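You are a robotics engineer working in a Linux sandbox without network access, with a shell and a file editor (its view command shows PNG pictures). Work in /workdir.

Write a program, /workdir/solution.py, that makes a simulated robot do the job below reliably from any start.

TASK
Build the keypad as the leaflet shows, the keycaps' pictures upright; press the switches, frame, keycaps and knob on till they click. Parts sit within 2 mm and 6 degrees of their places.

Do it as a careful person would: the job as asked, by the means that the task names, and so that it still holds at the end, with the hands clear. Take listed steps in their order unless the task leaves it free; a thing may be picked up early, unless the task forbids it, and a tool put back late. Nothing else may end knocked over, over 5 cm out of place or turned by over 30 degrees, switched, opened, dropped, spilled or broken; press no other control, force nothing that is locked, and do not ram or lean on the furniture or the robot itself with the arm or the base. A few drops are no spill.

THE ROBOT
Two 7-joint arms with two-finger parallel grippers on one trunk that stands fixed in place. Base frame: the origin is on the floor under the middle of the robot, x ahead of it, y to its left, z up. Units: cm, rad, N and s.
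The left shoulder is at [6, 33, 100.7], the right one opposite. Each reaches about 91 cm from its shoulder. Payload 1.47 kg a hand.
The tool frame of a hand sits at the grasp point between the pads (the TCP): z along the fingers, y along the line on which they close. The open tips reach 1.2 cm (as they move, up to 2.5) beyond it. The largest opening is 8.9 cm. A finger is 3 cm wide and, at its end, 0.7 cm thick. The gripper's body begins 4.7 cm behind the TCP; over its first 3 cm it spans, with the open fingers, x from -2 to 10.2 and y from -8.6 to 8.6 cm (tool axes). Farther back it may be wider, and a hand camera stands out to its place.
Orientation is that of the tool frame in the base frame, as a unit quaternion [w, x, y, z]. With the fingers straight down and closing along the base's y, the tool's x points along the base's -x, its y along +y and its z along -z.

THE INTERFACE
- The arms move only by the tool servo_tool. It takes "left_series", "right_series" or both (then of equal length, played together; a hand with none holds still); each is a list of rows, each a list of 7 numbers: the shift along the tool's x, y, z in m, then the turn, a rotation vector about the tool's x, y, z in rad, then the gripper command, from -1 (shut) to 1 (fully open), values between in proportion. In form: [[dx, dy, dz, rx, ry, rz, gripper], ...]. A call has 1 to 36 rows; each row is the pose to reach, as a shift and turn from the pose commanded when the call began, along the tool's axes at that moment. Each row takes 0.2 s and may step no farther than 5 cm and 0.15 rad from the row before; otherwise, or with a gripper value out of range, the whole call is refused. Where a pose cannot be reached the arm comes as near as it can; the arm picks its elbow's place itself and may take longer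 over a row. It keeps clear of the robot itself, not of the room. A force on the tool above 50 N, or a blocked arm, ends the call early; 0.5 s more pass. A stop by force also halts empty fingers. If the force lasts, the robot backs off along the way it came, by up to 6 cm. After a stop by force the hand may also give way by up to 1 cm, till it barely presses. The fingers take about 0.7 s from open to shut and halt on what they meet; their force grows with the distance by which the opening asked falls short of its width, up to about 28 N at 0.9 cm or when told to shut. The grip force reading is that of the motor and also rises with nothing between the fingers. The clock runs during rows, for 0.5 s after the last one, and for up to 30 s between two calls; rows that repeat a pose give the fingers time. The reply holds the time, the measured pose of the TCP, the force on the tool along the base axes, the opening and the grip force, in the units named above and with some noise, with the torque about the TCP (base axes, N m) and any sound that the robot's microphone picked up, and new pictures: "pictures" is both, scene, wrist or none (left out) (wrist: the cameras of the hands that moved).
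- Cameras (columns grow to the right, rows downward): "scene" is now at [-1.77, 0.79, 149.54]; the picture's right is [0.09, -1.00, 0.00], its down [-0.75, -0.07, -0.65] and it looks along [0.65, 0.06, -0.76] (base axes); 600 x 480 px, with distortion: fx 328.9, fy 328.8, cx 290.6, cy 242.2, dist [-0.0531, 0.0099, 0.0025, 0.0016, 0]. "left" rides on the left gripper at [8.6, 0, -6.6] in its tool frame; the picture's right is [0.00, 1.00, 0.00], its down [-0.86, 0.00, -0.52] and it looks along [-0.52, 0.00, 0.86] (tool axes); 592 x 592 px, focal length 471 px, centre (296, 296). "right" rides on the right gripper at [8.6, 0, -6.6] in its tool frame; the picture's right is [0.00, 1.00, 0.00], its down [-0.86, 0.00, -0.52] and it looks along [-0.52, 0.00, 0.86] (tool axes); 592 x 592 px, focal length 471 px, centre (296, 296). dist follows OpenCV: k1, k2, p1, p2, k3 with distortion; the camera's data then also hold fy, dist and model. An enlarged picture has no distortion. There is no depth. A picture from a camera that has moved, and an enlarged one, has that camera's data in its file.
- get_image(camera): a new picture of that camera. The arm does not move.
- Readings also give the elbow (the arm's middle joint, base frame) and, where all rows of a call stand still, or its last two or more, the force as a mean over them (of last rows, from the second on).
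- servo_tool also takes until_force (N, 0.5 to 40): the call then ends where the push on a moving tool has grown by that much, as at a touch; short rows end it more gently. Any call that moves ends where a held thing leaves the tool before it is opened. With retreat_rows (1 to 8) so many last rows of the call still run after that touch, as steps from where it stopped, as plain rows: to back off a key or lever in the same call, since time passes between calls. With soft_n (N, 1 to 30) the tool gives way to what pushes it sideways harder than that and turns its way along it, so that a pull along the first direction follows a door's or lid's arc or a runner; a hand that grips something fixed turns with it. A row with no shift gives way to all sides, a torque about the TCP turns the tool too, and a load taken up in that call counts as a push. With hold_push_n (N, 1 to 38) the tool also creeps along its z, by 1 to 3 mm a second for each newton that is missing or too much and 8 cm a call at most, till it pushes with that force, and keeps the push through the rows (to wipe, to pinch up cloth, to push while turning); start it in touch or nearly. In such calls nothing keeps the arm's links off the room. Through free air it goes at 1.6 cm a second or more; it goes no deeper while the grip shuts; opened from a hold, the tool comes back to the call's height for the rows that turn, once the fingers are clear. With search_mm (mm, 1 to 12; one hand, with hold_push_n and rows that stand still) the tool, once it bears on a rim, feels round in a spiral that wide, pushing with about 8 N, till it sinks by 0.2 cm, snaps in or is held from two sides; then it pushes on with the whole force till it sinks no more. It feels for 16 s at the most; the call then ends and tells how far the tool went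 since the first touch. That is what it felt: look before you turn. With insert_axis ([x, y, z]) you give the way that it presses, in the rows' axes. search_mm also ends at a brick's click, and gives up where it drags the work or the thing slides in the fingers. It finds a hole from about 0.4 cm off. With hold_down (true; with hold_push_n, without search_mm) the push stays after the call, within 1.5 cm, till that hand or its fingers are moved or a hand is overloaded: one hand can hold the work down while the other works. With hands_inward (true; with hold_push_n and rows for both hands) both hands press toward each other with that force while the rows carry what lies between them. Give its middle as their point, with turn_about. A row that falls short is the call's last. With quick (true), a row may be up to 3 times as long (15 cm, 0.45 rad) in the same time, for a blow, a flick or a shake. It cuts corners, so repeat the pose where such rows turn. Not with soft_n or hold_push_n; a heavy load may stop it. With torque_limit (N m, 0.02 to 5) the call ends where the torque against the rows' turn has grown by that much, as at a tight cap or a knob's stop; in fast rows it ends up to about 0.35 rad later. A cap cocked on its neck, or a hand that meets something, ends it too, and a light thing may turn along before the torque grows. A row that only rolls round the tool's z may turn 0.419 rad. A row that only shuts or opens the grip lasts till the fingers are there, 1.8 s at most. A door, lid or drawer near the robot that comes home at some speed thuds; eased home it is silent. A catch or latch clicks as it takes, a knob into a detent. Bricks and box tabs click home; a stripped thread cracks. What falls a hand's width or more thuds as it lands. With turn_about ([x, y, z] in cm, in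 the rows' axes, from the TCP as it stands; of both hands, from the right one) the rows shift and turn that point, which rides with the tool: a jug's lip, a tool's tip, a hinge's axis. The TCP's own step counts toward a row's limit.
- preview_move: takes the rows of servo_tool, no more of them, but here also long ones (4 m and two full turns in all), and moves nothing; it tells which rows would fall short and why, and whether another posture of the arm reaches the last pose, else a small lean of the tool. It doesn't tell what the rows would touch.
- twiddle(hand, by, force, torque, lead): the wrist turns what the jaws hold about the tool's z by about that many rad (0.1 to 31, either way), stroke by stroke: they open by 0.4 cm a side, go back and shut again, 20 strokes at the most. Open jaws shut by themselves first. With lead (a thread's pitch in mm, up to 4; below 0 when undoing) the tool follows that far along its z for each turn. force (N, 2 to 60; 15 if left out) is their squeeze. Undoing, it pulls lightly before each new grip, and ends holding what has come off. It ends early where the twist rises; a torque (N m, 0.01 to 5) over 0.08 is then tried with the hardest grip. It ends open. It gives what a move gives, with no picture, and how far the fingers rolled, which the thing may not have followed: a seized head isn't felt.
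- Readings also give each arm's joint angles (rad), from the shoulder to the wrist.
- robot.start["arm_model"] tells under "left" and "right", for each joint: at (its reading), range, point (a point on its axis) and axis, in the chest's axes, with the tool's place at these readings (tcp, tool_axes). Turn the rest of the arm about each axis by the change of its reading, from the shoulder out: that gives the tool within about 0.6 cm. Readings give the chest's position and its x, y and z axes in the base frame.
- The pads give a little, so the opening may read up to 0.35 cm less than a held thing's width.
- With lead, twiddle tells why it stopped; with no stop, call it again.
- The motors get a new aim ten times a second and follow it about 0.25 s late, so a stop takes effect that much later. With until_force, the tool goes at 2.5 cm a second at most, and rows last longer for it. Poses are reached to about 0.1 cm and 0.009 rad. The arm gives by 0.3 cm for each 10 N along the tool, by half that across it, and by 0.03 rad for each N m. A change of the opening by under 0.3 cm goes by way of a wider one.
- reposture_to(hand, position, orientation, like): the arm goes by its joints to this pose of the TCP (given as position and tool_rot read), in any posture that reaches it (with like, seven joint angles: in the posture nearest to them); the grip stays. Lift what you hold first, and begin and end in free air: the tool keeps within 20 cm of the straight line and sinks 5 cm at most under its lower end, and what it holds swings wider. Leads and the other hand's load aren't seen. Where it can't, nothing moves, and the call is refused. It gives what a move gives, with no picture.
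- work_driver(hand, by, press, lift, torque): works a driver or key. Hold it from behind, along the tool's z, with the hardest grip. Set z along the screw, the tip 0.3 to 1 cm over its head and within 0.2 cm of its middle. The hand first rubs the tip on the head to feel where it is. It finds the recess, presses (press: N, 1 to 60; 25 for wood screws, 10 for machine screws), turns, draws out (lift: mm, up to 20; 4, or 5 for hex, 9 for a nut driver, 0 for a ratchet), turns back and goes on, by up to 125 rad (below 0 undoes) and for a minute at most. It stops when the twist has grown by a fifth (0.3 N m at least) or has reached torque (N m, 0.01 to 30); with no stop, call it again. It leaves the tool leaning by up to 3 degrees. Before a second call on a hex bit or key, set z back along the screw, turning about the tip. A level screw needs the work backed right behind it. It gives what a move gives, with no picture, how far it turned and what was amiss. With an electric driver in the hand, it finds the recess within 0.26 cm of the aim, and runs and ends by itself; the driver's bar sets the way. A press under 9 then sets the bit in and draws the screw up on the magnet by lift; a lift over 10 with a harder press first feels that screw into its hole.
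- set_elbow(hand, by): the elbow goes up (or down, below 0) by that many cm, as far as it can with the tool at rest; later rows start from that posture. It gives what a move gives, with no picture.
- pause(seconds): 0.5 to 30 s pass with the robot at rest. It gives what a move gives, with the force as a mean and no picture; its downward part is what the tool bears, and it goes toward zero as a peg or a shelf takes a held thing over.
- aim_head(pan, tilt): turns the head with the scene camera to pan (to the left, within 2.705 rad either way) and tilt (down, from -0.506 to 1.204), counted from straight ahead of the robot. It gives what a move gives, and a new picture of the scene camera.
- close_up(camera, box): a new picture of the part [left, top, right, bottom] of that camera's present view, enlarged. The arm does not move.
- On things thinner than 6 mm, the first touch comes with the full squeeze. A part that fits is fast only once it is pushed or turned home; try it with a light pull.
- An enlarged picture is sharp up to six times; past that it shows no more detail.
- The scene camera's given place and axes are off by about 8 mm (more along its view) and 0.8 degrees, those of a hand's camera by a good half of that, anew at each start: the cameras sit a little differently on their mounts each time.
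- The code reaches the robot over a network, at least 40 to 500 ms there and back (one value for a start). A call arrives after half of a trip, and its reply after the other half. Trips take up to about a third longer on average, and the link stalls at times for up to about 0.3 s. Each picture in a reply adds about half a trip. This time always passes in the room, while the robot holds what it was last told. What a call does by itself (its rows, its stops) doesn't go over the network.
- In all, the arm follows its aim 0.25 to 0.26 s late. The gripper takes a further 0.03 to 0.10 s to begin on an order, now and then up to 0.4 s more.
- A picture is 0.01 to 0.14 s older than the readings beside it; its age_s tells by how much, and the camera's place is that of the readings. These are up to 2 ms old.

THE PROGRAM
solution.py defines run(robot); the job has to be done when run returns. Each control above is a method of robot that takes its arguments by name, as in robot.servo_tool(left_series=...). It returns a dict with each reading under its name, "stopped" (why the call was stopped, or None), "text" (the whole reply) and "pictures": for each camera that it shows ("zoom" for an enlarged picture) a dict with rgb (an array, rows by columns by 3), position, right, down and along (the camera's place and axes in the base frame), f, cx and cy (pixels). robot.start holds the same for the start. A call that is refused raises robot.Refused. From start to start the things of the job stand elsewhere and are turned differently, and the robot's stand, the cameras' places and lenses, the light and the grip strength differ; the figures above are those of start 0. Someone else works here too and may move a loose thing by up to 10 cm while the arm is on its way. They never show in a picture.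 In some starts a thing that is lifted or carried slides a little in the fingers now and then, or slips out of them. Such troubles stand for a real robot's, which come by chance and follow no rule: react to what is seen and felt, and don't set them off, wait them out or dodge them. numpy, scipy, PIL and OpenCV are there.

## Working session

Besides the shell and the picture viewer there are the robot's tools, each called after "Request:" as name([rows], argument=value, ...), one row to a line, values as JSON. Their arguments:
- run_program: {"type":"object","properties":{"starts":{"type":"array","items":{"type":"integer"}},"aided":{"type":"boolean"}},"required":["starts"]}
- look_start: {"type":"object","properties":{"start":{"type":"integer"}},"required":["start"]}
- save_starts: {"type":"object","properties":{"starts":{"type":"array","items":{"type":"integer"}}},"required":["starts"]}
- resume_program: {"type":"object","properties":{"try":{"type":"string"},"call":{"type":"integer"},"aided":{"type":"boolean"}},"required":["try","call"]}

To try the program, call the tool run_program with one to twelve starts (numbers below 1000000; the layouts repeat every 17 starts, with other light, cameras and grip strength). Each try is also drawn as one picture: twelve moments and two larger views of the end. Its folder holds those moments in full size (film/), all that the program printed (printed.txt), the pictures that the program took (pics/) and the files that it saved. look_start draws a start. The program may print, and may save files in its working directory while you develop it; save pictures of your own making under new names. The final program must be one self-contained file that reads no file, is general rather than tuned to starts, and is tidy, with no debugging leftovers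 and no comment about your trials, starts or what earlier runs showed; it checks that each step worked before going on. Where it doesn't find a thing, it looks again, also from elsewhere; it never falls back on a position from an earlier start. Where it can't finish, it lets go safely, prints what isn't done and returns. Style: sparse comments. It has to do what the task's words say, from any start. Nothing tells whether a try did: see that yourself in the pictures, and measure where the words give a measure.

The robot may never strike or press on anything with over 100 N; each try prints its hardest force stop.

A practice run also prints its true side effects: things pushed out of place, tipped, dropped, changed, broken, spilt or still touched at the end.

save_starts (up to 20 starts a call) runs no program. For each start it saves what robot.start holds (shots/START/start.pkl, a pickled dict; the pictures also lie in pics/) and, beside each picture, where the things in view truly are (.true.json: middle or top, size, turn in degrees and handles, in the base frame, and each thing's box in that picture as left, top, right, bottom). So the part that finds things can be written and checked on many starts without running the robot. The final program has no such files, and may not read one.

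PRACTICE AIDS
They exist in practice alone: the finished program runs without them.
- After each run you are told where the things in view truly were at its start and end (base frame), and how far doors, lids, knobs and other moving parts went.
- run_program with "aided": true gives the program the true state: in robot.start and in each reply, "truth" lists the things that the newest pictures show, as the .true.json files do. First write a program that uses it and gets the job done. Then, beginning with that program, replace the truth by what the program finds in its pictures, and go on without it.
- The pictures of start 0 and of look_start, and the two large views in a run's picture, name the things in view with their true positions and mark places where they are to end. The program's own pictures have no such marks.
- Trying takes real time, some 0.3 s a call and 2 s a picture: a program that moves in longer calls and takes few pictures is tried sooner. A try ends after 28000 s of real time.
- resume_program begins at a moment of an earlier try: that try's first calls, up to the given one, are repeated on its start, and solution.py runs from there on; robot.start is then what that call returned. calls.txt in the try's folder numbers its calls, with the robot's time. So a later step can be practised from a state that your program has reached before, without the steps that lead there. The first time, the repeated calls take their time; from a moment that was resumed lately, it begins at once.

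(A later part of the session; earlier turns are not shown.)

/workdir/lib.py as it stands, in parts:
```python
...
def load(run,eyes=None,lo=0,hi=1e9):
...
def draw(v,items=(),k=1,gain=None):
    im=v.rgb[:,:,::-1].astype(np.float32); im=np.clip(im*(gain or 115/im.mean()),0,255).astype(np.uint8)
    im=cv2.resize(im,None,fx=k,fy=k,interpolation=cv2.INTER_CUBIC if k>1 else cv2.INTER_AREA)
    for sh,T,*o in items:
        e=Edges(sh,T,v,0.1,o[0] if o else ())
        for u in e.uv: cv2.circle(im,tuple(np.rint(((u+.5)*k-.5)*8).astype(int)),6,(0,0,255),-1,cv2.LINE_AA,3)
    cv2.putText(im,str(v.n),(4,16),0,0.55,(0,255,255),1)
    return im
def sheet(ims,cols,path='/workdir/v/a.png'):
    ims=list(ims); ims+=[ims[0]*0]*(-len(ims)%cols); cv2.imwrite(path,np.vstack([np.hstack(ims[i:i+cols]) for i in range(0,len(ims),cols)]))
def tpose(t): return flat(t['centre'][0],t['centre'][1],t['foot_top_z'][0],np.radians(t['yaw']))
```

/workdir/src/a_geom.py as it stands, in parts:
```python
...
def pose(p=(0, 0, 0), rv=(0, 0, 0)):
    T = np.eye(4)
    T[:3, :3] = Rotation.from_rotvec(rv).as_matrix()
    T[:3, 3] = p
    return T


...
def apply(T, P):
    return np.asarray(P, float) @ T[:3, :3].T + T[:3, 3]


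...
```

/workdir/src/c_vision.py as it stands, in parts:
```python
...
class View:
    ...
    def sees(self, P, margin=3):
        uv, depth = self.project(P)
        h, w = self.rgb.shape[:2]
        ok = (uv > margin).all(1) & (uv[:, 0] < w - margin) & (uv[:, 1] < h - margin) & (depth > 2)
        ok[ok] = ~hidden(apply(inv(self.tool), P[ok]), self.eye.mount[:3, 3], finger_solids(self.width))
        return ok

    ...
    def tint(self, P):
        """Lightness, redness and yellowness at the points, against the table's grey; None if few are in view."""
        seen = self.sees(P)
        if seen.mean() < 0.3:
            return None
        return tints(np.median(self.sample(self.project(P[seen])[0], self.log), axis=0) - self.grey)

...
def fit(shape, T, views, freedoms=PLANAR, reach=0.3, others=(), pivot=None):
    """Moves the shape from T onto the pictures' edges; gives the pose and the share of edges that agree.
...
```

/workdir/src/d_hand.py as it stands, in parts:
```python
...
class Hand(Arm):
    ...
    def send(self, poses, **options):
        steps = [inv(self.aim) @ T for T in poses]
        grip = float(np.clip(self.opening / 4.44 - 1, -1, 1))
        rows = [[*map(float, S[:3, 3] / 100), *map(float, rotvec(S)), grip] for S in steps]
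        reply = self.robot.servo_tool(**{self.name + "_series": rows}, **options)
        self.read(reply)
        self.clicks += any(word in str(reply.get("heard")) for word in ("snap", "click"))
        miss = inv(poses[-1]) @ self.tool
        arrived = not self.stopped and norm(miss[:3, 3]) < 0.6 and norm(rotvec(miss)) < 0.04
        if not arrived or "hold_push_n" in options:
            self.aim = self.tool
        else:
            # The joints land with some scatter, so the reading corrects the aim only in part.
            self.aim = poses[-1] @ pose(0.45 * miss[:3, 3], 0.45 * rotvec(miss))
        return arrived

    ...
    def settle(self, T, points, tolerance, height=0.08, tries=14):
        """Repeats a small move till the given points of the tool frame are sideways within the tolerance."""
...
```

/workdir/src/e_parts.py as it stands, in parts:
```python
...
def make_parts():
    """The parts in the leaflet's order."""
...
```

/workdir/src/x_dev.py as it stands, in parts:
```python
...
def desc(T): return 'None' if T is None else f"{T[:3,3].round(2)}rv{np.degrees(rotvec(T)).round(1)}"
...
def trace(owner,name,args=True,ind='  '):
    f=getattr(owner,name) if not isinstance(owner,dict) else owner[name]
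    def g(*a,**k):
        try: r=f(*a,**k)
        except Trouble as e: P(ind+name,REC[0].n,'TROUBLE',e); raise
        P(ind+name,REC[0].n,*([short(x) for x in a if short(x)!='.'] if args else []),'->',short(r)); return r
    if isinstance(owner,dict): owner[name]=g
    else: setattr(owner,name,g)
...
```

Request:
run_program(starts=[0,1,2,3,6,9,12,13], aided=true)

```text
start 0: the program ran to its end; ended at 513 s after 286 calls; force stops 0; side effects: none; picture: runs/022_start0/film.png
truly, at the start (base frame, cm): keypad case middle [62.7, 7.6, 72.9], turned -57.0 degrees; damping pad middle [54.7, 27.1, 73.9], turned -83.0 degrees; circuit board middle [61.6, 27.9, 74.9], turned -83.0 degrees; brass plate middle [69.1, 28.9, 73.9], turned -83.0 degrees; key switch middle [51.1, 0.9, 72.8], turned -30.0 degrees; keycap middle [76.6, -16.0, 72.6], turned 117.0 degrees; key switch middle [60.3, -8.9, 72.8], turned -7.0 degrees; keycap middle [63.5, -14.2, 72.6], turned 42.0 degrees; key switch middle [81.7, -18.6, 72.8], turned 104.0 degrees; keycap middle [71.7, -15.4, 72.6], turned 127.0 degrees; key switch middle [63.9, -5.9, 72.8], turned -73.0 degrees; keycap middle [55.8, -15.0, 72.6], turned 18.0 degrees; key switch middle [68.1, -9.6, 72.8], turned 114.0 degrees; keycap middle [63.8, -22.0, 72.6], turned 102.0 degrees; top frame middle [77.8, 29.9, 74.2], turned -83.0 degrees; volume knob middle [80.8, -3.7, 72.9], turned -125.0 degrees
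truly, at the end (base frame, cm): keypad case middle [56.5, 6.0, 72.9], turned -65.0 degrees; circuit board middle [56.5, 6.0, 73.9], turned -65.0 degrees; brass plate middle [56.5, 6.0, 73.6], turned -65.0 degrees; key switch middle [51.1, 0.9, 72.8], turned -30.0 degrees; key switch middle [59.3, -9.2, 72.8], turned -70.0 degrees; keycap middle [63.5, -14.2, 72.6], turned 42.0 degrees; keycap middle [71.7, -15.4, 72.6], turned 127.0 degrees; key switch middle [63.9, -5.9, 72.8], turned -73.0 degrees; keycap middle [55.8, -15.0, 72.6], turned 18.0 degrees; key switch middle [68.1, -9.6, 72.8], turned 114.0 degrees; top frame middle [77.8, 29.9, 74.2], turned -83.0 degrees; volume knob middle [80.8, -3.7, 72.9], turned -125.0 degrees; parts rest middle [66.6, 28.6, 72.9], turned -83.0 degrees; leaflet middle [98.2, -0.6, 85.3], turned -98.0 degrees
the right hand did not get through (stopped in row 8 (right hand): the held thing left the tool; the commanded pose is now the measured one)
the switch slid in the fingers
the switch has moved
the switch slid in the fingers
in attempt
    raise Trouble(f"the {part.name} could not be fitted")
<run_path>.Trouble: the switch could not be fitted

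calls 286 cpu 48

start 1: the program ran to its end; ended at 96 s after 43 calls; force stops 0; side effects: none; picture: runs/022_start1/film.png
truly, at the start (base frame, cm): keypad case middle [70.0, -6.0, 72.9], turned -90.0 degrees; damping pad middle [57.4, 18.1, 73.9], turned -88.0 degrees; circuit board middle [64.4, 18.3, 74.9], turned -88.0 degrees; brass plate middle [71.9, 18.5, 73.9], turned -88.0 degrees; key switch middle [75.6, -22.5, 72.8], turned 84.0 degrees; keycap middle [69.5, -18.6, 72.6], turned -81.0 degrees; key switch middle [52.2, -24.0, 72.8], turned -151.0 degrees; keycap middle [78.7, -7.6, 72.6], turned -5.0 degrees; key switch middle [72.0, -33.7, 72.8], turned 66.0 degrees; keycap middle [64.3, -1.2, 72.6], turned 79.0 degrees; key switch middle [52.1, -9.9, 72.8], turned -57.0 degrees; keycap middle [56.5, -8.4, 72.6], turned -51.0 degrees; key switch middle [63.3, -33.8, 72.8], turned 120.0 degrees; keycap middle [59.5, -4.6, 72.6], turned 95.0 degrees; top frame middle [80.7, 18.7, 74.2], turned -88.0 degrees; volume knob middle [81.0, 1.6, 72.9], turned 109.0 degrees
truly, at the end (base frame, cm): keypad case middle [70.0, -6.0, 72.9], turned -90.0 degrees; damping pad middle [57.4, 18.1, 73.9], turned -88.0 degrees; circuit board middle [64.4, 18.3, 74.9], turned -88.0 degrees; brass plate middle [71.9, 18.5, 73.9], turned -88.0 degrees; keycap middle [78.7, -7.6, 72.6], turned -5.0 degrees; keycap middle [64.3, -1.2, 72.6], turned 79.0 degrees; key switch middle [52.1, -9.9, 72.8], turned -57.0 degrees; keycap middle [56.5, -8.4, 72.6], turned -51.0 degrees; keycap middle [59.5, -4.6, 72.6], turned 95.0 degrees; top frame middle [80.7, 18.7, 74.2], turned -88.0 degrees; volume knob middle [81.0, 1.6, 72.9], turned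 109.0 degrees; parts rest middle [69.4, 18.4, 72.9], turned -88.0 degrees; leaflet middle [99.9, -7.8, 85.3], turned -88.0 degrees; thumb nut middle [79.5, 58.0, 72.9], turned -90.0 degrees
seen well enough to set the camera by it")
<run_path>.Trouble: the case is not seen well enough to set the camera by it

calls 43 cpu 23

start 2: the program ran to its end; ended at 1127 s after 513 calls; force stops 0; side effects: none; picture: runs/022_start2/film.png
truly, at the start (base frame, cm): keypad case middle [57.4, 12.5, 72.9], turned 177.0 degrees; damping pad middle [53.9, 24.3, 73.9], turned -90.0 degrees; circuit board middle [60.9, 24.4, 74.9], turned -90.0 degrees; brass plate middle [68.4, 24.4, 73.9], turned -90.0 degrees; key switch middle [76.0, -12.2, 72.8], turned 53.0 degrees; keycap middle [62.1, -7.3, 72.6], turned -102.0 degrees; key switch middle [73.7, -23.8, 72.8], turned 1.0 degrees; keycap middle [68.8, 0.9, 72.6], turned -8.0 degrees; key switch middle [68.3, 8.0, 72.8], turned 81.0 degrees; keycap middle [78.0, -5.9, 72.6], turned -4.0 degrees; key switch middle [52.0, 1.4, 72.8], turned -107.0 degrees; keycap middle [68.5, -8.8, 72.6], turned 46.0 degrees; key switch middle [52.5, -15.1, 72.8], turned -80.0 degrees; keycap middle [58.8, 2.4, 72.6], turned 144.0 degrees; top frame middle [77.2, 24.5, 74.2], turned -90.0 degrees; volume knob middle [59.0, -11.7, 72.9], turned -144.0 degrees
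truly, at the end (base frame, cm): keypad case middle [57.3, -2.5, 72.9], turned -131.0 degrees; circuit board middle [57.3, -2.5, 73.9], turned -131.0 degrees; brass plate middle [57.4, -2.5, 73.6], turned -131.0 degrees; key switch middle [57.0, -3.0, 74.3], turned 49.0 degrees; keycap middle [62.1, -7.3, 72.6], turned -102.0 degrees; key switch middle [59.5, -0.1, 74.3], turned -42.0 degrees; keycap middle [68.8, 0.9, 72.6], turned -8.0 degrees; key switch middle [55.7, -4.4, 74.3], turned 49.0 degrees; key switch middle [58.2, -1.5, 74.3], turned -131.0 degrees; keycap middle [68.5, -8.8, 72.6], turned 46.0 degrees; key switch middle [60.7, 1.4, 74.3], turned -41.0 degrees; keycap middle [55.2, 5.7, 72.6], turned 137.0 degrees; top frame middle [52.8, 2.4, 73.0], turned 40.0 degrees; volume knob middle [59.0, -11.7, 72.9], turned -144.0 degrees; parts rest middle [65.9, 24.4, 72.9], turned -90.0 degrees
the board has moved
the board has moved
the board has moved
the switch is not gripped as it should be
the switch is not where it was
the switch did not click
the switch did not click
the switch did not click
the switch did not click
the switch did not click
the keypad is not where it was
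the frame is not where it was
the frame is not gripped as it should be
the frame is not gripped as it should be
 in attempt
    raise Trouble(f"the {part.name} could not be fitted")
<run_path>.Trouble: the frame could not be fitted

calls 513 cpu 105

start 3: the program ran to its end; ended at 476 s after 226 calls; force stops 0; side effects: none; picture: runs/022_start3/film.png
truly, at the start (base frame, cm): keypad case middle [55.9, -43.1, 72.9], turned -135.0 degrees; damping pad middle [58.9, -18.3, 73.9], turned -127.0 degrees; circuit board middle [64.5, -22.4, 74.9], turned -127.0 degrees; brass plate middle [70.5, -26.9, 73.9], turned -127.0 degrees; key switch middle [37.3, -48.1, 72.8], turned 138.0 degrees; keycap middle [35.5, -64.9, 72.6], turned -123.0 degrees; key switch middle [50.0, -34.2, 72.8], turned 85.0 degrees; key switch middle [50.5, -24.0, 72.8], turned -166.0 degrees; keycap middle [37.7, -55.1, 72.6], turned 14.0 degrees; key switch middle [40.4, -50.2, 72.8], turned -107.0 degrees; key switch middle [44.0, -60.6, 72.8], turned -15.0 degrees; keycap middle [62.5, -50.4, 72.6], turned 90.0 degrees; top frame middle [77.6, -32.2, 74.2], turned -127.0 degrees; volume knob middle [44.8, -43.3, 72.9], turned -138.0 degrees; parts rest middle [68.5, -25.4, 72.9], turned -127.0 degrees; leaflet middle [70.3, -67.3, 85.3], turned -130.0 degrees
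truly, at the end (base frame, cm): keypad case middle [54.4, -37.4, 72.9], turned -111.0 degrees; damping pad middle [54.5, -37.5, 72.6], turned -111.0 degrees; circuit board middle [54.4, -37.4, 73.9], turned -111.0 degrees; brass plate middle [70.5, -26.9, 73.9], turned -127.0 degrees; keycap middle [35.5, -64.9, 72.6], turned -123.0 degrees; keycap middle [25.0, -57.5, 72.6], turned 143.0 degrees; key switch middle [50.5, -24.0, 72.8], turned -166.0 degrees; keycap middle [37.7, -55.1, 72.6], turned 14.0 degrees; key switch middle [40.4, -50.2, 72.8], turned -107.0 degrees; top frame middle [77.6, -32.2, 74.2], turned -127.0 degrees; parts rest middle [68.5, -25.4, 72.9], turned -127.0 degrees; leaflet middle [70.3, -67.3, 85.3], turned -130.0 degrees
the plate is not where it was
the plate is not where it was
the plate is not where it was
the plate is not where it was
 in attempt
    raise Trouble(f"the {part.name} could not be fitted")
<run_path>.Trouble: the plate could not be fitted

calls 226 cpu 104

start 6: the program ran to its end; ended at 1149 s after 658 calls; force stops 0; side effects: none; picture: runs/022_start6/film.png
truly, at the start (base frame, cm): keypad case middle [66.9, 2.1, 72.9], turned -114.0 degrees; damping pad middle [57.3, 25.5, 73.9], turned -102.0 degrees; circuit board middle [64.2, 24.1, 74.9], turned -102.0 degrees; brass plate middle [71.5, 22.5, 73.9], turned -102.0 degrees; key switch middle [55.5, 9.4, 72.8], turned 136.0 degrees; keycap middle [81.0, -5.1, 72.6], turned -133.0 degrees; key switch middle [58.2, -7.1, 72.8], turned -37.0 degrees; keycap middle [56.4, -14.4, 72.6], turned 102.0 degrees; key switch middle [85.8, 0.2, 72.8], turned 105.0 degrees; keycap middle [73.7, -29.9, 72.6], turned 40.0 degrees; key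 switch middle [76.8, 2.2, 72.8], turned -108.0 degrees; keycap middle [53.7, -6.2, 72.6], turned -145.0 degrees; key switch middle [66.0, -23.1, 72.8], turned 171.0 degrees; keycap middle [73.4, -23.3, 72.6], turned 31.0 degrees; top frame middle [80.1, 20.7, 74.2], turned -102.0 degrees; volume knob middle [57.3, -21.9, 72.9], turned 46.0 degrees
truly, at the end (base frame, cm): keypad case middle [57.8, 4.1, 72.9], turned 110.0 degrees; circuit board middle [57.7, 4.2, 73.9], turned -69.0 degrees; brass plate middle [57.8, 4.1, 73.6], turned -70.0 degrees; key switch middle [56.0, 8.9, 74.3], turned 111.0 degrees; keycap middle [56.0, 8.9, 75.2], turned -70.0 degrees; key switch middle [56.7, 7.1, 74.2], turned -68.0 degrees; keycap middle [56.7, 7.1, 75.2], turned -70.0 degrees; key switch middle [58.0, 3.5, 74.2], turned 110.0 degrees; keycap middle [57.4, 5.3, 75.2], turned -70.0 degrees; key switch middle [58.7, 1.7, 74.3], turned -69.0 degrees; keycap middle [58.0, 3.5, 75.2], turned -70.0 degrees; key switch middle [57.4, 5.3, 74.2], turned -160.0 degrees; keycap middle [58.7, 1.7, 75.3], turned -70.0 degrees; top frame middle [57.8, 4.1, 73.9], turned -70.0 degrees; volume knob middle [59.5, -0.6, 74.8], turned 66.0 degrees; parts rest middle [69.1, 23.0, 72.9], turned -102.0 degrees
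the case is not where it was
the switch did not click
the switch did not click
the switch did not click
the switch did not click
the right hand did not get through (stopped in row 10 (right hand): the arm was blocked (forearm on something outside); the commanded pose is now the measured one)
the switch did not click
calls 658 cpu 81

start 9: the program ran to its end; ended at 824 s after 355 calls; force stops 0; side effects: none; picture: runs/022_start9/film.png
truly, at the start (base frame, cm): keypad case middle [70.0, 4.0, 72.9], turned -90.0 degrees; damping pad middle [55.3, 23.8, 73.9], turned -76.0 degrees; circuit board middle [62.1, 25.5, 74.9], turned -76.0 degrees; brass plate middle [69.3, 27.4, 73.9], turned -76.0 degrees; key switch middle [61.5, -15.5, 72.8], turned -71.0 degrees; keycap middle [50.3, 7.9, 72.6], turned 60.0 degrees; key switch middle [77.3, -11.5, 72.8], turned -154.0 degrees; keycap middle [58.4, 8.8, 72.6], turned -74.0 degrees; key switch middle [60.2, -2.7, 72.8], turned -21.0 degrees; keycap middle [62.0, -31.1, 72.6], turned -26.0 degrees; key switch middle [60.5, -10.0, 72.8], turned -107.0 degrees; keycap middle [68.0, -35.4, 72.6], turned 171.0 degrees; key switch middle [68.2, -21.6, 72.8], turned -103.0 degrees; keycap middle [57.6, -25.4, 72.6], turned -159.0 degrees; top frame middle [77.9, 29.6, 74.2], turned -76.0 degrees; volume knob middle [83.3, -24.5, 72.9], turned 174.0 degrees
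truly, at the end (base frame, cm): keypad case middle [54.3, -3.7, 72.9], turned -97.0 degrees; circuit board middle [54.2, -3.8, 73.8], turned -97.0 degrees; brass plate middle [54.2, -3.7, 74.0], turned -97.0 degrees; key switch middle [61.5, -15.5, 72.8], turned -71.0 degrees; keycap middle [50.3, 7.9, 72.6], turned 60.0 degrees; key switch middle [77.3, -11.5, 72.8], turned -154.0 degrees; keycap middle [58.4, 8.8, 72.6], turned -74.0 degrees; key switch middle [54.4, -2.4, 73.7], turned -24.0 degrees; key switch middle [60.5, -10.0, 72.8], turned -107.0 degrees; key switch middle [68.2, -21.6, 72.8], turned -103.0 degrees; keycap middle [57.6, -25.4, 72.6], turned -159.0 degrees; top frame middle [77.9, 29.6, 74.2], turned -76.0 degrees; parts rest middle [66.9, 26.8, 72.9], turned -76.0 degrees
the board has moved
the board has moved
the plate does not lie flat in its place
the plate is not where it was
the plate is not where it was
py", line 1105, in locate
    raise Trouble(f"the {part.name} is not found")
<run_path>.Trouble: the plate is not found

calls 355 cpu 166

start 12: the program ran to its end; ended at 790 s after 343 calls; force stops 0; side effects: none; picture: runs/022_start12/film.png
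truly, at the start (base frame, cm): keypad case middle [70.0, -1.0, 72.9], turned -90.0 degrees; damping pad middle [57.9, 24.3, 73.9], turned -90.0 degrees; circuit board middle [64.9, 24.3, 74.9], turned -90.0 degrees; brass plate middle [72.4, 24.4, 73.9], turned -90.0 degrees; key switch middle [75.6, 3.4, 73.0], turned -64.0 degrees; keycap middle [58.4, -9.8, 72.6], turned -92.0 degrees; key switch middle [70.8, -13.9, 72.8], turned -144.0 degrees; keycap middle [68.8, -23.1, 72.6], turned -50.0 degrees; key switch middle [72.7, -27.3, 72.8], turned 98.0 degrees; keycap middle [62.3, -4.9, 72.6], turned -105.0 degrees; key switch middle [66.3, -14.3, 72.8], turned -55.0 degrees; keycap middle [57.7, -18.5, 72.6], turned 55.0 degrees; key switch middle [83.0, -9.4, 72.8], turned 4.0 degrees; keycap middle [69.4, -32.9, 72.6], turned 8.0 degrees; top frame middle [81.2, 24.4, 74.2], turned -90.0 degrees; volume knob middle [53.2, -23.3, 72.9], turned -155.0 degrees
truly, at the end (base frame, cm): keypad case middle [56.5, 2.7, 72.9], turned -98.0 degrees; circuit board middle [56.5, 2.7, 73.9], turned -98.0 degrees; brass plate middle [56.5, 2.8, 73.6], turned -98.0 degrees; keycap middle [58.4, -9.8, 72.6], turned -92.0 degrees; key switch middle [70.8, -13.9, 72.8], turned -144.0 degrees; keycap middle [68.8, -23.1, 72.6], turned -50.0 degrees; keycap middle [62.3, -4.9, 72.6], turned -105.0 degrees; key switch middle [66.3, -14.3, 72.8], turned -55.0 degrees; keycap middle [57.7, -18.5, 72.6], turned 55.0 degrees; top frame middle [81.2, 24.4, 74.2], turned -90.0 degrees; volume knob middle [53.2, -23.3, 72.9], turned -155.0 degrees; parts rest middle [69.9, 24.4, 72.9], turned -90.0 degrees
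the plate does not lie flat in its place
the plate is not where it was
py", line 1105, in locate
    raise Trouble(f"the {part.name} is not found")
<run_path>.Trouble: the plate is not found

calls 343 cpu 158

start 13: the program ran to its end; ended at 488 s after 245 calls; force stops 0; side effects: none; picture: runs/022_start13/film.png
truly, at the start (base frame, cm): keypad case middle [55.9, -43.1, 72.9], turned -135.0 degrees; damping pad middle [60.9, -14.9, 73.9], turned -135.0 degrees; circuit board middle [65.9, -19.9, 74.9], turned -135.0 degrees; brass plate middle [71.2, -25.1, 73.9], turned -135.0 degrees; key switch middle [45.6, -67.3, 72.8], turned 96.0 degrees; keycap middle [32.9, -52.1, 72.6], turned -85.0 degrees; key switch middle [30.7, -42.8, 72.8], turned -15.0 degrees; keycap middle [50.4, -37.9, 72.6], turned 126.0 degrees; key switch middle [59.9, -66.1, 72.8], turned 12.0 degrees; keycap middle [38.7, -43.3, 72.6], turned 28.0 degrees; key switch middle [42.5, -50.2, 72.8], turned -168.0 degrees; keycap middle [35.9, -49.6, 72.6], turned -52.0 degrees; key switch middle [46.5, -30.2, 72.8], turned -4.0 degrees; keycap middle [58.1, -32.7, 72.6], turned -111.0 degrees; top frame middle [77.5, -31.3, 74.2], turned -135.0 degrees; volume knob middle [50.7, -58.7, 72.9], turned -77.0 degrees
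truly, at the end (base frame, cm): keypad case middle [47.1, -58.7, 72.9], turned -169.0 degrees; damping pad middle [47.1, -58.7, 72.6], turned -168.0 degrees; circuit board middle [47.1, -58.7, 73.9], turned -169.0 degrees; brass plate middle [71.2, -25.1, 73.9], turned -135.0 degrees; keycap middle [32.9, -52.1, 72.6], turned -85.0 degrees; key switch middle [42.5, -50.2, 72.8], turned -168.0 degrees; keycap middle [58.1, -32.7, 72.6], turned -111.0 degrees; top frame middle [77.5, -31.3, 74.2], turned -135.0 degrees; volume knob middle [59.2, -52.7, 72.9], turned -77.0 degrees; parts rest middle [69.5, -23.4, 72.9], turned -135.0 degrees; leaflet middle [85.1, -54.5, 85.3], turned -117.0 degrees
the plate is not where it was
the plate is not where it was
the plate is not where it was
the plate is not where it was
 in attempt
    raise Trouble(f"the {part.name} could not be fitted")
<run_path>.Trouble: the plate could not be fitted

calls 245 cpu 95
```

```bash
cd /workdir; grep -E "uf[0-9]|home z|checkpoint|TROUBLE|fit sight" runs/022_start6/trace.txt | sed -n '12,200p' | sed 's/servo_tool//; s/stopped in row.*//; s/  */ /g' | cut -c1-120 | awk 'NR<=22 || NR>48'
```

```text
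 fit sight [-0.02 0.11 0. ]rv[-0. -0. 1.8] 0.7
 fit sight [ 0.01 -0.01 0. ]rv[0. 0. 0.] 0.98
 home z 4.29
 # 274 uf5.0 z4.73 F[-0.2, 0.4, -0.2] M[0.01, -0.03, 0.02] w1.53
 # 275 uf8 z4.59 F[0.9, -0.8, -0.1] M[-0.07, 0.01, 0.01] w1.53
 # 276 uf10 z4.55 F[-0.3, -0.3, -0.4] M[-0.03, -0.04, 0.01] w1.53
 # 277 uf10 z4.54 F[-0.9, -1.0, 0.1] M[0.0, -0.02, 0.0] w1.53
== checkpoint 280 t 530.8 4
 fit sight [0.04 0. 0. ]rv[ 0. -0. 0.1] 0.97
 fit sight [-0.02 -0.01 0. ]rv[ 0. 0. -0.] 0.92
 home z 4.31
 # 299 uf5.0 z4.78 F[1.8, -0.5, 0.5] M[0.05, -0.04, 0.01] w1.57
 # 300 uf8 z4.60 F[0.4, -0.4, 0.1] M[-0.01, 0.01, 0.04] w1.57
 # 301 uf10 z4.58 F[0.6, -1.5, 0.4] M[-0.01, 0.02, 0.02] w1.57
 # 302 uf10 z4.56 F[-0.5, -1.2, 0.5] M[0.02, -0.02, 0.01] w1.57
== checkpoint 305 t 568.7 5
 fit sight [-0.03 -0. 0. ]rv[0. 0. 0.4] 1.0
 fit sight [ 0.01 -0. 0. ]rv[0. 0. 0.] 0.88
 home z 4.34
 # 332 uf5.0 z4.82 F[0.5, 0.4, 1.1] M[0.04, 0.01, -0.03] w1.58
 # 333 uf8 z4.67 F[-0.7, 0.4, 0.6] M[-0.02, -0.02, -0.02] w1.58
 # 334 uf10 z4.61 F[-0.3, 0.6, -0.8] M[-0.01, 0.02, -0.04] w1.58
 # 531 uf5.0 z5.34 F[0.2, 0.3, 1.2] M[-0.03, 0.03, 0.04] w1.77 / heard: snap / stops so far: 1
== checkpoint 534 t 951.4 10
 fit sight [-0.04 -0.01 0. ]rv[0. 0. 0.2] 0.97
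 fit sight [0.07 0. 0. ]rv[0. 0. 0.] 0.67
 home z 5.04
 # 566 uf5.0 z5.29 F[-0.3, -0.5, 0.6] M[0.03, 0.02, -0.01] w1.81 / heard: snap / stops so far: 1
== checkpoint 569 t 1004.8 11
 fit sight [-0.04 0.02 0. ]rv[-0. 0. -0.2] 0.98
 fit sight [-0.08 -0. 0. ]rv[0. 0. 0.] 0.64
 home z 5.05
 # 585 uf5.0 z5.32 F[0.0, 0.1, 0.6] M[0.0, -0.01, 0.03] w1.77 / heard: snap / stops so far: 1
== checkpoint 588 t 1036.3 12
 fit sight [ 0.01 -0.01 0. ]rv[ 0. 0. -0.4] 0.94
 fit sight [0.02 0. 0. ]rv[0. 0. 0.] 0.74
 home z 5.02
 # 605 uf5.0 z5.32 F[0.0, 0.1, 0.2] M[0.02, 0.02, 0.01] w1.81 / heard: snap / stops so far: 1
== checkpoint 608 t 1069.2 13
 fit sight [-0.04 0.01 -0. ]rv[-0. -0. 0.] 0.95
 fit sight [ 0.06 -0.01 0. ]rv[0. 0. 0.] 0.74
 home z 5.04
 # 627 uf5.0 z5.35 F[0.6, -0.2, 0.5] M[-0.01, 0.0, 0.01] w1.8 / heard: snap / stops so far: 1
== checkpoint 630 t 1104.0 14
 fit sight [-0.01 0.01 -0. ]rv[0. 0. 0.] 0.84
 fit sight [-0.01 -0.01 0. ]rv[ 0. 0. -0.] 0.8
 home z 5.3
 # 649 uf5.0 z5.34 F[-0.3, 0.0, 1.4] M[-0.03, 0.02, -0.02] w2.05 / heard: snap / stops so far: 1
== checkpoint 652 t 1137.8 15
== checkpoint 658 t 1148.7 15
```

View /workdir/runs/022_start6/film.png

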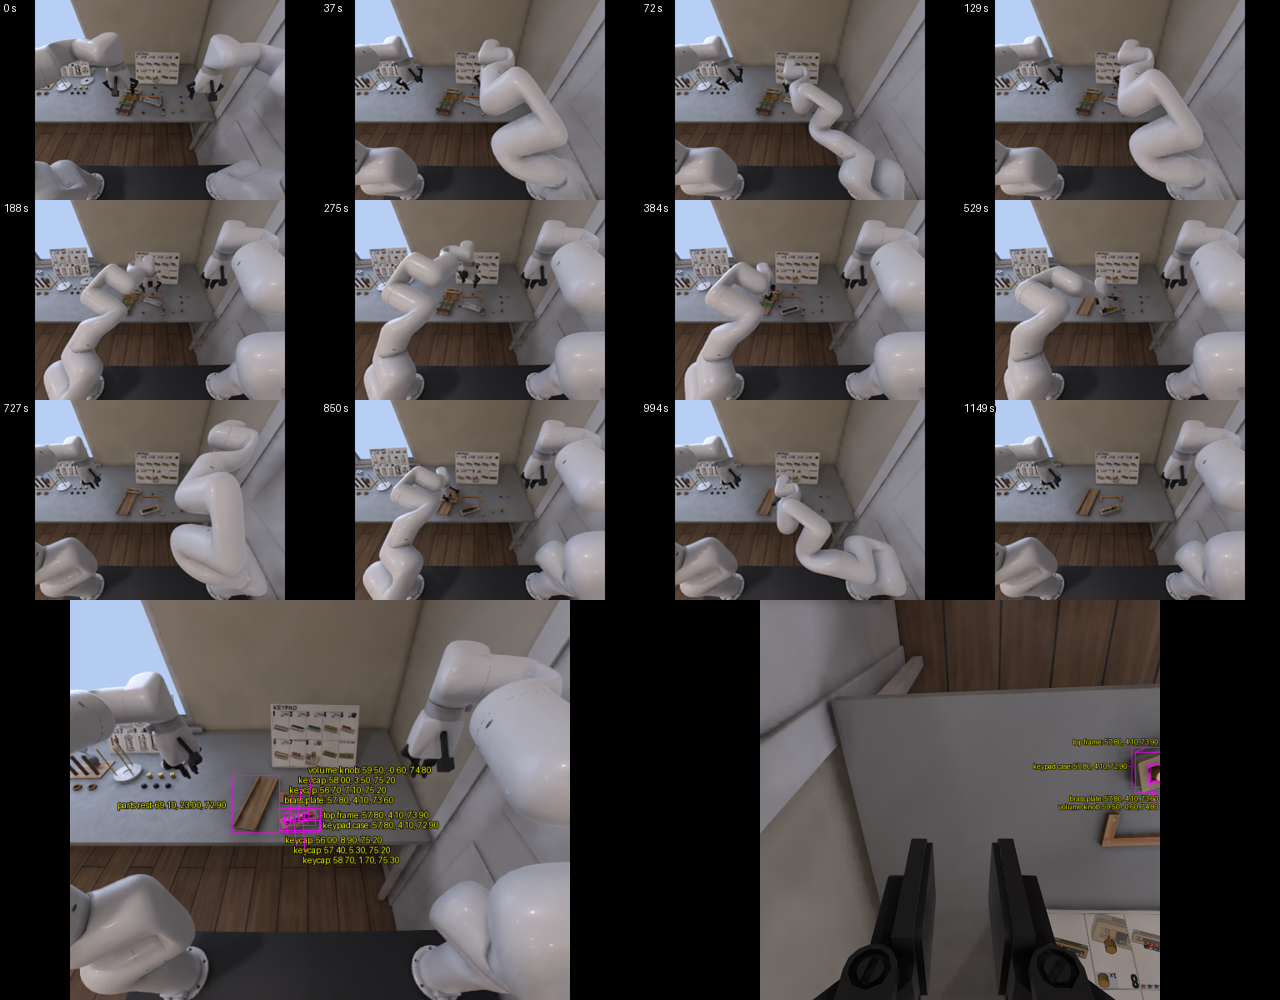

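```bash
cd /workdir && cat > tr.sh <<'EOF'
# sh tr.sh run pattern before after
grep -v "^    find\|identify\|^  see_keypad\|settle.*True\|^   [a-z]* \[" runs/$1/trace.txt | sed 's/servo_tool//; s/the commanded pose.*//; s/rv\[ *-\?0\. *-\?0\. */y[/g; s/  */ /g' | cut -c1-170 | grep -E -m ${5:-9} -B${3:-3} -A${4:-3} "$2"
EOF
sh tr.sh 022_start6 "home z 3" 5 6 1; echo; sh tr.sh 022_start6 "forearm" 7 3 1; echo ---0; sh tr.sh 022_start0 "left the tool" 6 24 1; echo ---12; sh tr.sh 022_start12 "1.710" 5 1 2
```

```text
 sight 478 -> [-0.07 0. 2.47]rv[-180. 0.1 -0. ]
 # 479 stops so far: 1
 # 480 stops so far: 1
 # 481 stops so far: 1
 # 482 stops so far: 1
 home z 3.91
 # 483 uf5.0 z3.96 F[-0.3, -0.1, -0.7] M[0.1, 0.01, 0.06] w5.43 / heard: snap / stops so far: 1
 # 484 stops so far: 1
 # 485 stops so far: 1
 # 486 stops so far: 1
== checkpoint 486 t 871.1 9
 truth case(0.0,0.1,z0.0-1.7,y179,t0) pad(0.0,0.1,z0.5-0.7,y0,t0) board(0.0,0.1,z0.7-3.0,y-1,t0) plate(0.0,0.1,z1.4-1.7,y-1,t0) switch(-5.1,0.2,z1.4-3.1,y-180,t1) switch(

 # 377 uf8 z4.61 F[-0.6, 0.0, 0.4] M[0.02, -0.01, 0.0] w1.58
 # 378 uf10 z4.51 F[-0.4, 0.2, -0.2] M[0.02, 0.01, -0.04] w1.58
 # 379 uf10 z4.51 F[-0.2, 0.0, 0.0] M[0.01, 0.03, -0.07] w1.58
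== checkpoint 382 t 699.6 7
 truth case(-0.1,0.0,z0.0-1.7,y-180,t0) pad(-0.0,-0.0,z0.5-0.7,y1,t0) board(-0.0,-0.0,z0.7-3.0,y0,t0) plate(-0.1,-0.1,z1.4-1.7,y0,t0) switch(-5.1,-0.1,z1.4-3.1,y-179,t1) 
 plan_fitting 382 switch -> (47.574,L,[76.77 2.12 72. ]y[-18.1],G(w1.56,l0.00))
 plan_moving 382 switch -> (1.800,L,[76.77 2.12 72. ]y[71.9],G(w1.56,l0.70))
 # 386 the right forearm leant on something, up to 48 N / stops so far: 1 / stopped in row 10 (right hand): the arm was blocked (forearm on something outside); 
 take 386 TROUBLE the right hand did not get through (stopped in row 10 (right hand): the arm was blocked (forearm on something outside); 
 # 387 the right forearm leant on something, up to 13 N / stops so far: 1
 # 388 stops so far: 1
---0
 touch 211 L -5.500 1.571 1.710 -> 0.010
 touch 216 L 3.200 1.571 1.710 -> 0.000
== checkpoint 216 t 394.0 3
 truth case(-0.0,0.0,z0.0-1.7,y-0,t0) pad(0.1,0.1,z0.5-0.7,y-0,t0) board(-0.0,0.0,z0.7-3.0,y-0,t0) plate(-0.0,0.0,z1.4-1.7,y-0,t0) switch(2.3,-7.0,z0.0-1.6,y35,t0)
 plan_fitting 216 switch -> (0.448,R,[60.17 -8.97 72. ]y[-96.6],G(w1.56,l0.00))
 take 229 R switch [60.17 -8.97 72. ]y[-96.6] G(w1.56,l0.00) -> [0.62 0. 3.14]rv[ 0. 180. 0.]
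 # 232 stopped in row 8 (right hand): the held thing left the tool; 
 sight 232 TROUBLE the right hand did not get through (stopped in row 8 (right hand): the held thing left the tool; 
 plan_fitting 235 switch -> (0.050,R,[60.3 -8.93 72. ]y[-97.3],G(w1.56,l0.00))
 take 242 R switch [60.3 -8.93 72. ]y[-97.3] G(w1.56,l0.00) -> [0.65 0. 3.1 ]rv[ 0. 180. 0.]
 fit sight [-0.01 0.03 0. ]y[-1.4] 0.45
 fit see_keypad [-0.02 0.04 0. ]y[-0.] 0.79
 sight 247 -> None
 put 255 R switch [0.65 0. 3.1 ]rv[ 0. 180. 0.] [59.51 -8.95 72. ]y[-93.6] -> None
 plan_fitting 258 switch -> (0.038,R,[59.51 -8.95 72. ]y[-93.6],G(w1.56,l0.00))
 take 261 TROUBLE the switch has moved
 plan_fitting 264 switch -> (0.051,R,[59.64 -9.81 72. ]y[-69.],G(w1.56,l0.00))
 take 270 R switch [59.64 -9.81 72. ]y[-69.] G(w1.56,l0.00) -> [-0.7 0. 3.16]rv[180. -0. 0.]
 fit sight [0.1 0.2 0. ]y[-1.5] 0.46
 fit see_keypad [ 0.03 -0.04 0. ]y[-0.2] 0.79
 sight 275 -> None
 put 283 R switch [-0.7 0. 3.16]rv[180. -0. 0.] [59.51 -9.95 72. ]y[-69.8] -> None
Traceback (most recent call last):
 File "solution.py", line 1465, in run
 try: main(rec)
 ~~~~^^^^^
 File "solution.py", line 1487, in main
 step(); checkpoint(job,len(job.built))
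 ~~~~^^
 File "solution.py", line 1405, in <lambda>
 yield lambda: self.attempt(part, lambda: self.install(part))
---12
 plan_fitting 208 plate -> (0.054,L,[72.52 24.27 73.8 ]y[-90.1],G(w3.61,l0.00))
 take 218 L plate [72.52 24.27 73.8 ]y[-90.1] G(w3.61,l0.00) -> [-0.04 -0. 2.29]rv[180. -0. 0.]
 fit sight [-0.02 -0.03 0. ]y[-0.1] 0.8
 fit see_keypad [-0.06 0.01 0. ]y[-0.1] 0.86
 sight 222 -> [-0.05 0.03 2.29]rv[180. 0.2 0. ]
 touch 238 L -5.500 1.571 1.710 -> 0.280
 touch 244 L 3.200 1.571 1.710 -> 0.000
 plan_fitting 247 plate -> (0.054,L,[72.35 24.32 73.8 ]y[-90.2],G(w3.61,l0.00))
```

```bash
cd /workdir && export OMP_NUM_THREADS=1 && sed -i 's/and .times; it has. not in l/and "stops so far" not in l and "times; it has" not in l/' src/x_dev.py && cat > t2.py <<'EOF'
from lib import *
P_=make_parts(); sw=P_[4]
V=load('022_start0',None,225,276)
print([(n,round(v.f)) for n,v in V.items()])
ims=[]
for n in (246,247,274,275):
    ims.append(cv2.resize(draw(V[n]),(480,480)))
L=pickle.load(open('runs/022_start0/log.pkl','rb'))
for n in range(226,236): 
    k,kw,r=L[n-1]; print(n,k,r.get('right_position'),r.get('right_grip_width'),r.get('right_grip_force'),r.get('time_s'))
for n in (247,275):
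    print([ (t['name'],t['centre'],t['foot_top_z'],t['tilt'],t['yaw']) for t in V[n].truth if 'switch' in t['name']],desc(V[n].tool))
sheet(ims,2)
EOF
python3 t2.py
```

```text
[(226, 1823), (238, 1823), (246, 471), (247, 1240), (261, 1848), (267, 1937), (274, 471), (275, 1280)]
226 close_up None None None None
227 servo_tool [60.2, -9.64, 76.71] 2.93 0.1 416.6
228 servo_tool [60.21, -9.55, 75.14] 2.93 0.1 419.0
229 servo_tool [60.21, -9.54, 75.14] 1.59 21.9 420.6
230 servo_tool [60.2, -9.63, 77.56] 1.59 22.0 422.4
231 reposture_to [60.25, -9.64, 77.59] 1.59 22.0 423.5
232 servo_tool [56.87, 1.08, 78.7] 0.67 0.0 425.7
233 servo_tool [57.13, 0.72, 78.72] 1.68 0.1 427.3
234 servo_tool [57.12, 0.72, 79.29] 1.68 0.1 428.7
235 servo_tool [57.1, 0.78, 83.3] 1.68 0.0 430.5
[('key switch', [51.1, 0.9, 72.8], [72.0, 73.6], 0, -30.0), ('key switch', [54.5, 10.3, 77.1], [76.1, 78.1], 79, -60.0), ('key switch', [81.7, -18.6, 72.8], [72.0, 73.6], 0, 104.0), ('key switch', [63.9, -5.9, 72.8], [72.0, 73.6], 0, -73.0), ('key switch', [68.1, -9.6, 72.8], [72.0, 73.6], 0, 114.0)] [54.67  9.97 79.31]rv[ 96.16 152.16   0.36]
[('key switch', [51.1, 0.9, 72.8], [72.0, 73.6], 0, -30.0), ('key switch', [53.9, 11.4, 76.9], [76.2, 77.7], 90, 69.0), ('key switch', [81.7, -18.6, 72.8], [72.0, 73.6], 0, 104.0), ('key switch', [63.9, -5.9, 72.8], [72.0, 73.6], 0, -73.0), ('key switch', [68.1, -9.6, 72.8], [72.0, 73.6], 0, 114.0)] [54.61 10.   79.34]rv[152.16 -96.16   0.18]
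```

View /workdir/v/a.png

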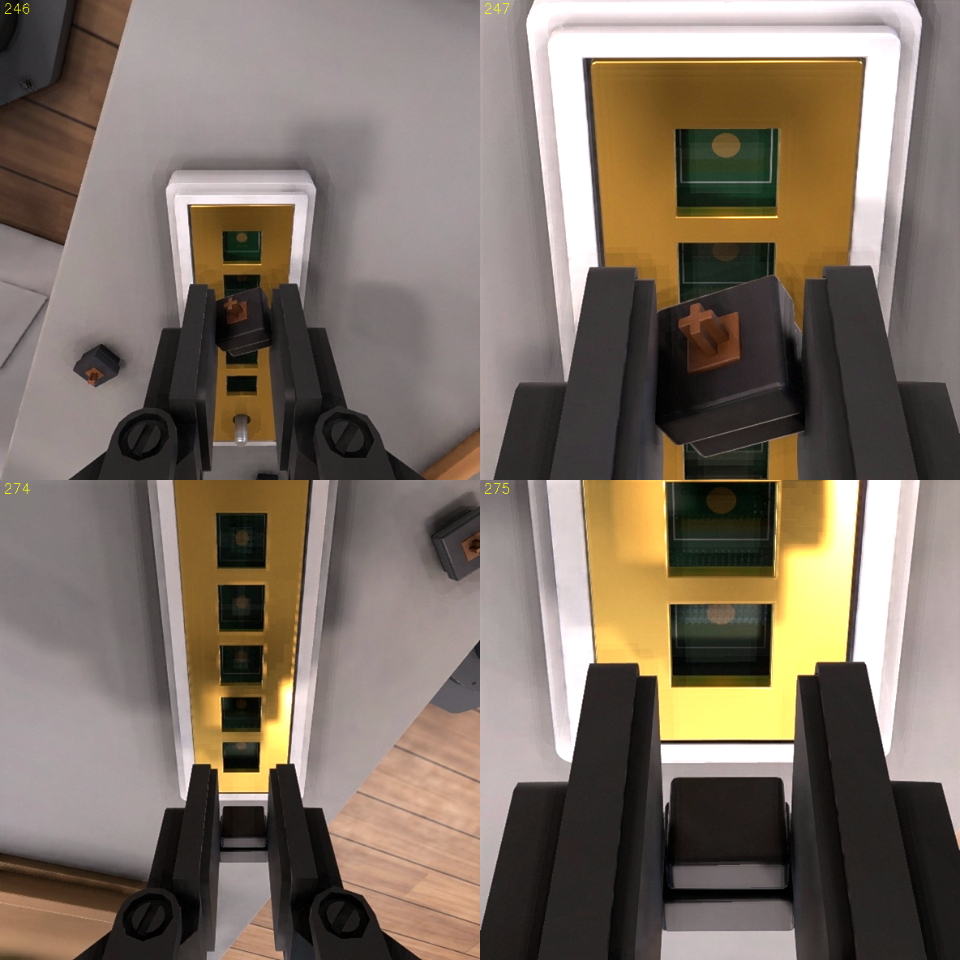

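```bash
cd /workdir && export OMP_NUM_THREADS=1 && for s in 0 2 3 6 9 12 13; do echo "-- $s"; grep -B1 "^  take" runs/022_start$s/trace.txt | grep -c settle >/dev/null; awk '/^    find/{f=$0} /^  take/{n=split(f,a," "); printf "%s:%s%s ", a[3], a[n], ($3=="TROUBLE"?"!":"")}' runs/022_start$s/trace.txt | sed 's/:[^ ]*,/:/g; s/)//g'; echo; done; sh tr.sh 022_start2 "board has moved" 1 0 3;  sh tr.sh 022_start3 "plate is not" 1 0 2; sh tr.sh 022_start9 "checkpoint" 0 1 7 | cut -c1-250
```

```text
-- 0
case:0.914 pad:0.909 board:0.507 plate:0.781 switch:0.951 switch:0.394 switch:0.364! switch:0.484 
-- 2
exit:0.918 case:0.839 pad:0.977 board:0.628! board:0.380! board:0.571! board:0.522 plate:0.798 switch:0.963! switch:0.000! switch:0.806 switch:0.928 switch:0.961 switch:0.982 switch:0.951 switch:0.923 frame:0.914 frame:0.000! frame:0.359! frame:0.359! 
-- 3
case:0.894 pad:0.992 board:0.495 plate:0.287! plate:0.279! plate:0.294! plate:0.297! 
-- 6
switch:0.723 case:0.042! case:0.826 pad:0.986 board:0.476 plate:0.854 switch:0.915 switch:0.914 switch:0.968 switch:0.979 switch:0.944 switch:0.944! switch:0.996 switch:0.792 frame:0.946 frame:0.941 microphone:0.854 microphone:0.916 camera:0.970 screen:0.912 chat:0.980 exit:0.912 knob:0.979 
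-- 9
case:0.913 pad:0.998 board:0.363! board:0.593! board:0.529 plate:0.858 plate:0.111! plate:0.295! 
-- 12
case:0.940 pad:0.998 board:0.459 plate:0.700 plate:0.138! 
-- 13
knob:0.815 case:0.922 pad:0.978 board:0.642 plate:0.312! plate:0.312! plate:0.329! plate:0.327! 
 plan_fitting 163 board -> (0.596,L,[60.47 22.87 73.8 ]y[91.],G(w1.21,l0.00))
 take 167 TROUBLE the board has moved
 plan_fitting 170 board -> (0.055,L,[60.91 24.38 73.8 ]y[-89.8],G(w1.21,l0.00))
 take 174 TROUBLE the board has moved
 plan_fitting 177 board -> (0.600,L,[60.96 23.15 73.8 ]y[90.2],G(w1.21,l0.00))
 take 181 TROUBLE the board has moved
 plan_fitting 161 plate -> (0.514,R,[ 70.62 -26.99 73.8 ]y[-126.7],G(w3.61,l0.00))
 take 165 TROUBLE the plate is not where it was
--
 plan_fitting 178 plate -> (0.615,R,[ 70.55 -26.91 73.8 ]y[-126.9],G(w3.61,l0.00))
 take 181 TROUBLE the plate is not where it was
== checkpoint 66 t 151.3 0
mount [ 0. -0. 0.]y[0.]
--
== checkpoint 94 t 208.7 0
 plan_moving 94 case -> (0.507,L,[69.99 4. 72. ]y[-89.9],G(w1.25,l0.00))
--
== checkpoint 112 t 247.2 0
 plan_fitting 112 pad -> (0.017,L,[55.39 23.66 73.8 ]y[-75.8],G(w2.54,l0.00))
--
== checkpoint 151 t 315.3 1
 truth case(0.0,0.0,z0.0-1.7,y0,t0) pad(0.0,0.0,z0.5-0.7,y0,t0) switch(-1.7,5.7,z0.0-1.6,y76,t0) switch(5.5,7.0,z0.0-1.6,y-10,t0)
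--
== checkpoint 202 t 412.6 2
 truth case(0.0,0.0,z0.0-1.7,y0,t0) pad(0.0,0.0,z0.5-0.7,y0,t0) board(0.0,0.0,z0.7-3.0,y0,t0) switch(-1.7,5.8,z0.0-1.6,y76,t0) switch(5.5,7.0,z0.0-1.6,y-10,t0)
--
 step(); checkpoint(job,len(job.built))
 ~~~~^^
```

```bash
cd /workdir && export OMP_NUM_THREADS=1 && grep -h "^    find" runs/022_start2/trace.txt | grep board | cut -c1-150 | head -12; grep -n "^   [a-z]* \[" runs/022_start9/trace.txt | cut -c1-80 | head -10;  sh tr.sh 022_start2 "not gripped|not where" 4 0 3
```

```text
    find 44 board [60.27  1.07 73.8 ] 32 -> ([60.47 22.87 73.8 ]rv[ 0.  0. 91.],0.571)
    find 44 board [50.05  0.62 73.8 ] 32 -> ([60.49 24.14 73.8 ]rv[  0.   0. -89.],0.567)
    find 44 board [42.86 -6.54 73.8 ] 32 -> (None,0.000)
    find 44 board [ 42.68 -16.84  73.8 ] 32 -> (None,0.000)
    find 44 board [ 49.44 -24.51  73.8 ] 32 -> (None,0.000)
    find 44 board [ 59.48 -25.58  73.8 ] 32 -> (None,0.000)
    find 44 board [ 67.74 -19.46  73.8 ] 32 -> (None,0.000)
    find 44 board [69.55 -9.36 73.8 ] 32 -> (None,0.000)
    find 167 board [60.47 22.87 73.8 ] 1.500 -> ([60.91 24.38 73.8 ]rv[  0.    0.  -89.8],0.628)
    find 174 board [60.91 24.38 73.8 ] 1.500 -> ([60.96 23.15 73.8 ]rv[ 0.   0.  90.2],0.380)
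    find 181 board [60.96 23.15 73.8 ] 1.500 -> ([60.89 24.38 73.8 ]rv[  0.    0.  -89.9],0.571)
    find 188 board [60.89 24.38 73.8 ] 1.500 -> ([60.92 24.39 73.8 ]rv[  0.    0.  -89.7],0.522)
48:   case [69.98  3.99 72.  ]rv[ -0.   -0.  -90.1]
49:   pad [55.39 23.66 73.8 ]rv[  0.    0.  -75.8]
50:   board [62.17 25.34 73.8 ]rv[  0.    0.  -75.8]
51:   plate [69.45 27.18 73.8 ]rv[  0.    0.  -75.6]
52:   switch [60.25 -2.76 72.  ]rv[ 0.   0.  69.5]
53:   switch [ 60.45 -10.06  72.  ]rv[ 0.   0.  73.3]
54:   switch [ 68.18 -21.65  72.  ]rv[ 0.   0.  77.5]
55:   switch [ 77.27 -11.52  72.  ]rv[ 0.  0. 26.]
56:   switch [ 61.51 -15.56  72.  ]rv[ 0.   0.  19.2]
57:   frame [31.88  8.09 73.8 ]rv[ 0.   0.  -0.2]
 touch 245 L 3.200 1.571 1.710 -> 0.000
== checkpoint 245 t 550.3 3
 truth case(-0.0,0.0,z0.0-1.7,y1,t0) pad(-0.0,0.0,z0.5-0.7,y-179,t0) board(0.0,-0.0,z0.7-3.0,y1,t0) plate(-0.0,0.0,z1.4-1.7,y-0,t0) keycap(0.7,6.7,z0.0-1.1,y29,t0) switch
 plan_fitting 245 switch -> (0.081,L,[ 52.67 -15.14 72. ]y[-169.7],G(w1.56,l0.00))
 take 255 TROUBLE the switch is not gripped as it should be
 plan_fitting 258 switch -> (0.083,L,[ 52.55 -15.15 72. ]y[-170.3],G(w1.56,l0.00))
 take 261 TROUBLE the switch is not where it was
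--
 take 439 L frame [76.61 24.3 73.8 ]y[91.2] G(w5.39,l0.00) -> [-0.01 0. 2.47]rv[ 0. 180. 0.]
 fit sight [-0.09 0.02 0. ]y[-0.] 0.7
 fit see_keypad [-0.01 0.1 0. ]y[-0.] 0.43
 fit see_keypad [-0.01 0.1 0. ]y[-0.] 0.43
 sight 445 TROUBLE the keypad is not where it was
```

```bash
cd /workdir && export OMP_NUM_THREADS=1 && sh tr.sh 022_start9 "1.710" 7 0 1 | cut -c1-120; cat > t2.py <<'EOF'
from lib import *
P_=make_parts(); ims=[]
def show(run,n,part=None,name=None):
    v=load(run,None,n,n)[n]; items=[]
    if part is not None:
        t=[t for t in v.truth if name in t['name']][0]; T=tpose(t); T,a=fit(part.shape,T,[v]); items=[(part.shape,T)]
        print(run,n,name,round(a,2),v.tint(apply(T,part.face)),part.tint,v.grey,round(v.sees(apply(T,part.shape.points)).mean(),2))
    ims.append(cv2.resize(draw(v,items),(400,400),interpolation=cv2.INTER_AREA))
show('022_start2',167,P_[2],'board'); show('022_start2',174,P_[2],'board'); show('022_start3',165,P_[3],'plate'); show('022_start13',[n for n in load('022_start13')][-1],P_[3],'plate')
V=load('022_start9',None,200,260); print(list(V)); 
V2=load('022_start2',None,246,262); print(list(V2))
show('022_start9',list(V)[1]); show('022_start2',list(V2)[0]); show('022_start2',list(V2)[1]); show('022_start2',445); 
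V=load('022_start1'); print(list(V)); show('022_start1',list(V)[-1])
sheet(ims,3)
EOF
python3 t2.py
```

```text
 truth case(0.0,0.0,z0.0-1.7,y0,t0) pad(0.0,0.0,z0.5-0.7,y0,t0) board(0.0,0.0,z0.7-3.0,y0,t0) switch(-1.7,5.8,z0.0-1.6,y
 plan_fitting 202 plate -> (0.458,L,[69.45 27.18 73.8 ]y[-75.6],G(w3.61,l0.00))
 take 210 L plate [69.45 27.18 73.8 ]y[-75.6] G(w3.61,l0.00) -> [ 0.01 -0. 2.28]rv[180. -0. 0.]
 # 213 heard: snap
 fit sight [-0. -0. 0.]y[0.] 0.66
 fit see_keypad [0.03 0.03 0. ]y[0.] 0.91
 sight 215 -> [0. 0. 2.28]rv[180. -0. 0.]
 touch 239 L -5.500 1.571 1.710 -> 0.180
022_start2 167 board 0.95 [-0.403 -0.482  0.252] [-0.1  -0.35  0.17] [4.868 4.787 4.745] 0.89
022_start2 174 board 0.99 [-0.013 -0.581  0.289] [-0.1  -0.35  0.17] [4.585 4.489 4.443] 0.79
022_start3 165 plate 0.88 [-0.317  0.222  0.6  ] [0.3  0.12 0.42] [4.575 4.575 4.644] 1.0
022_start13 245 plate 0.98 [0.551 0.147 0.58 ] [0.3  0.12 0.42] [4.812 4.779 4.762] 1.0
[206, 215, 251, 257, 259]
[250, 261]
[7, 11, 14, 16, 18, 20, 22, 24, 27, 31, 34, 37, 40, 43]
```

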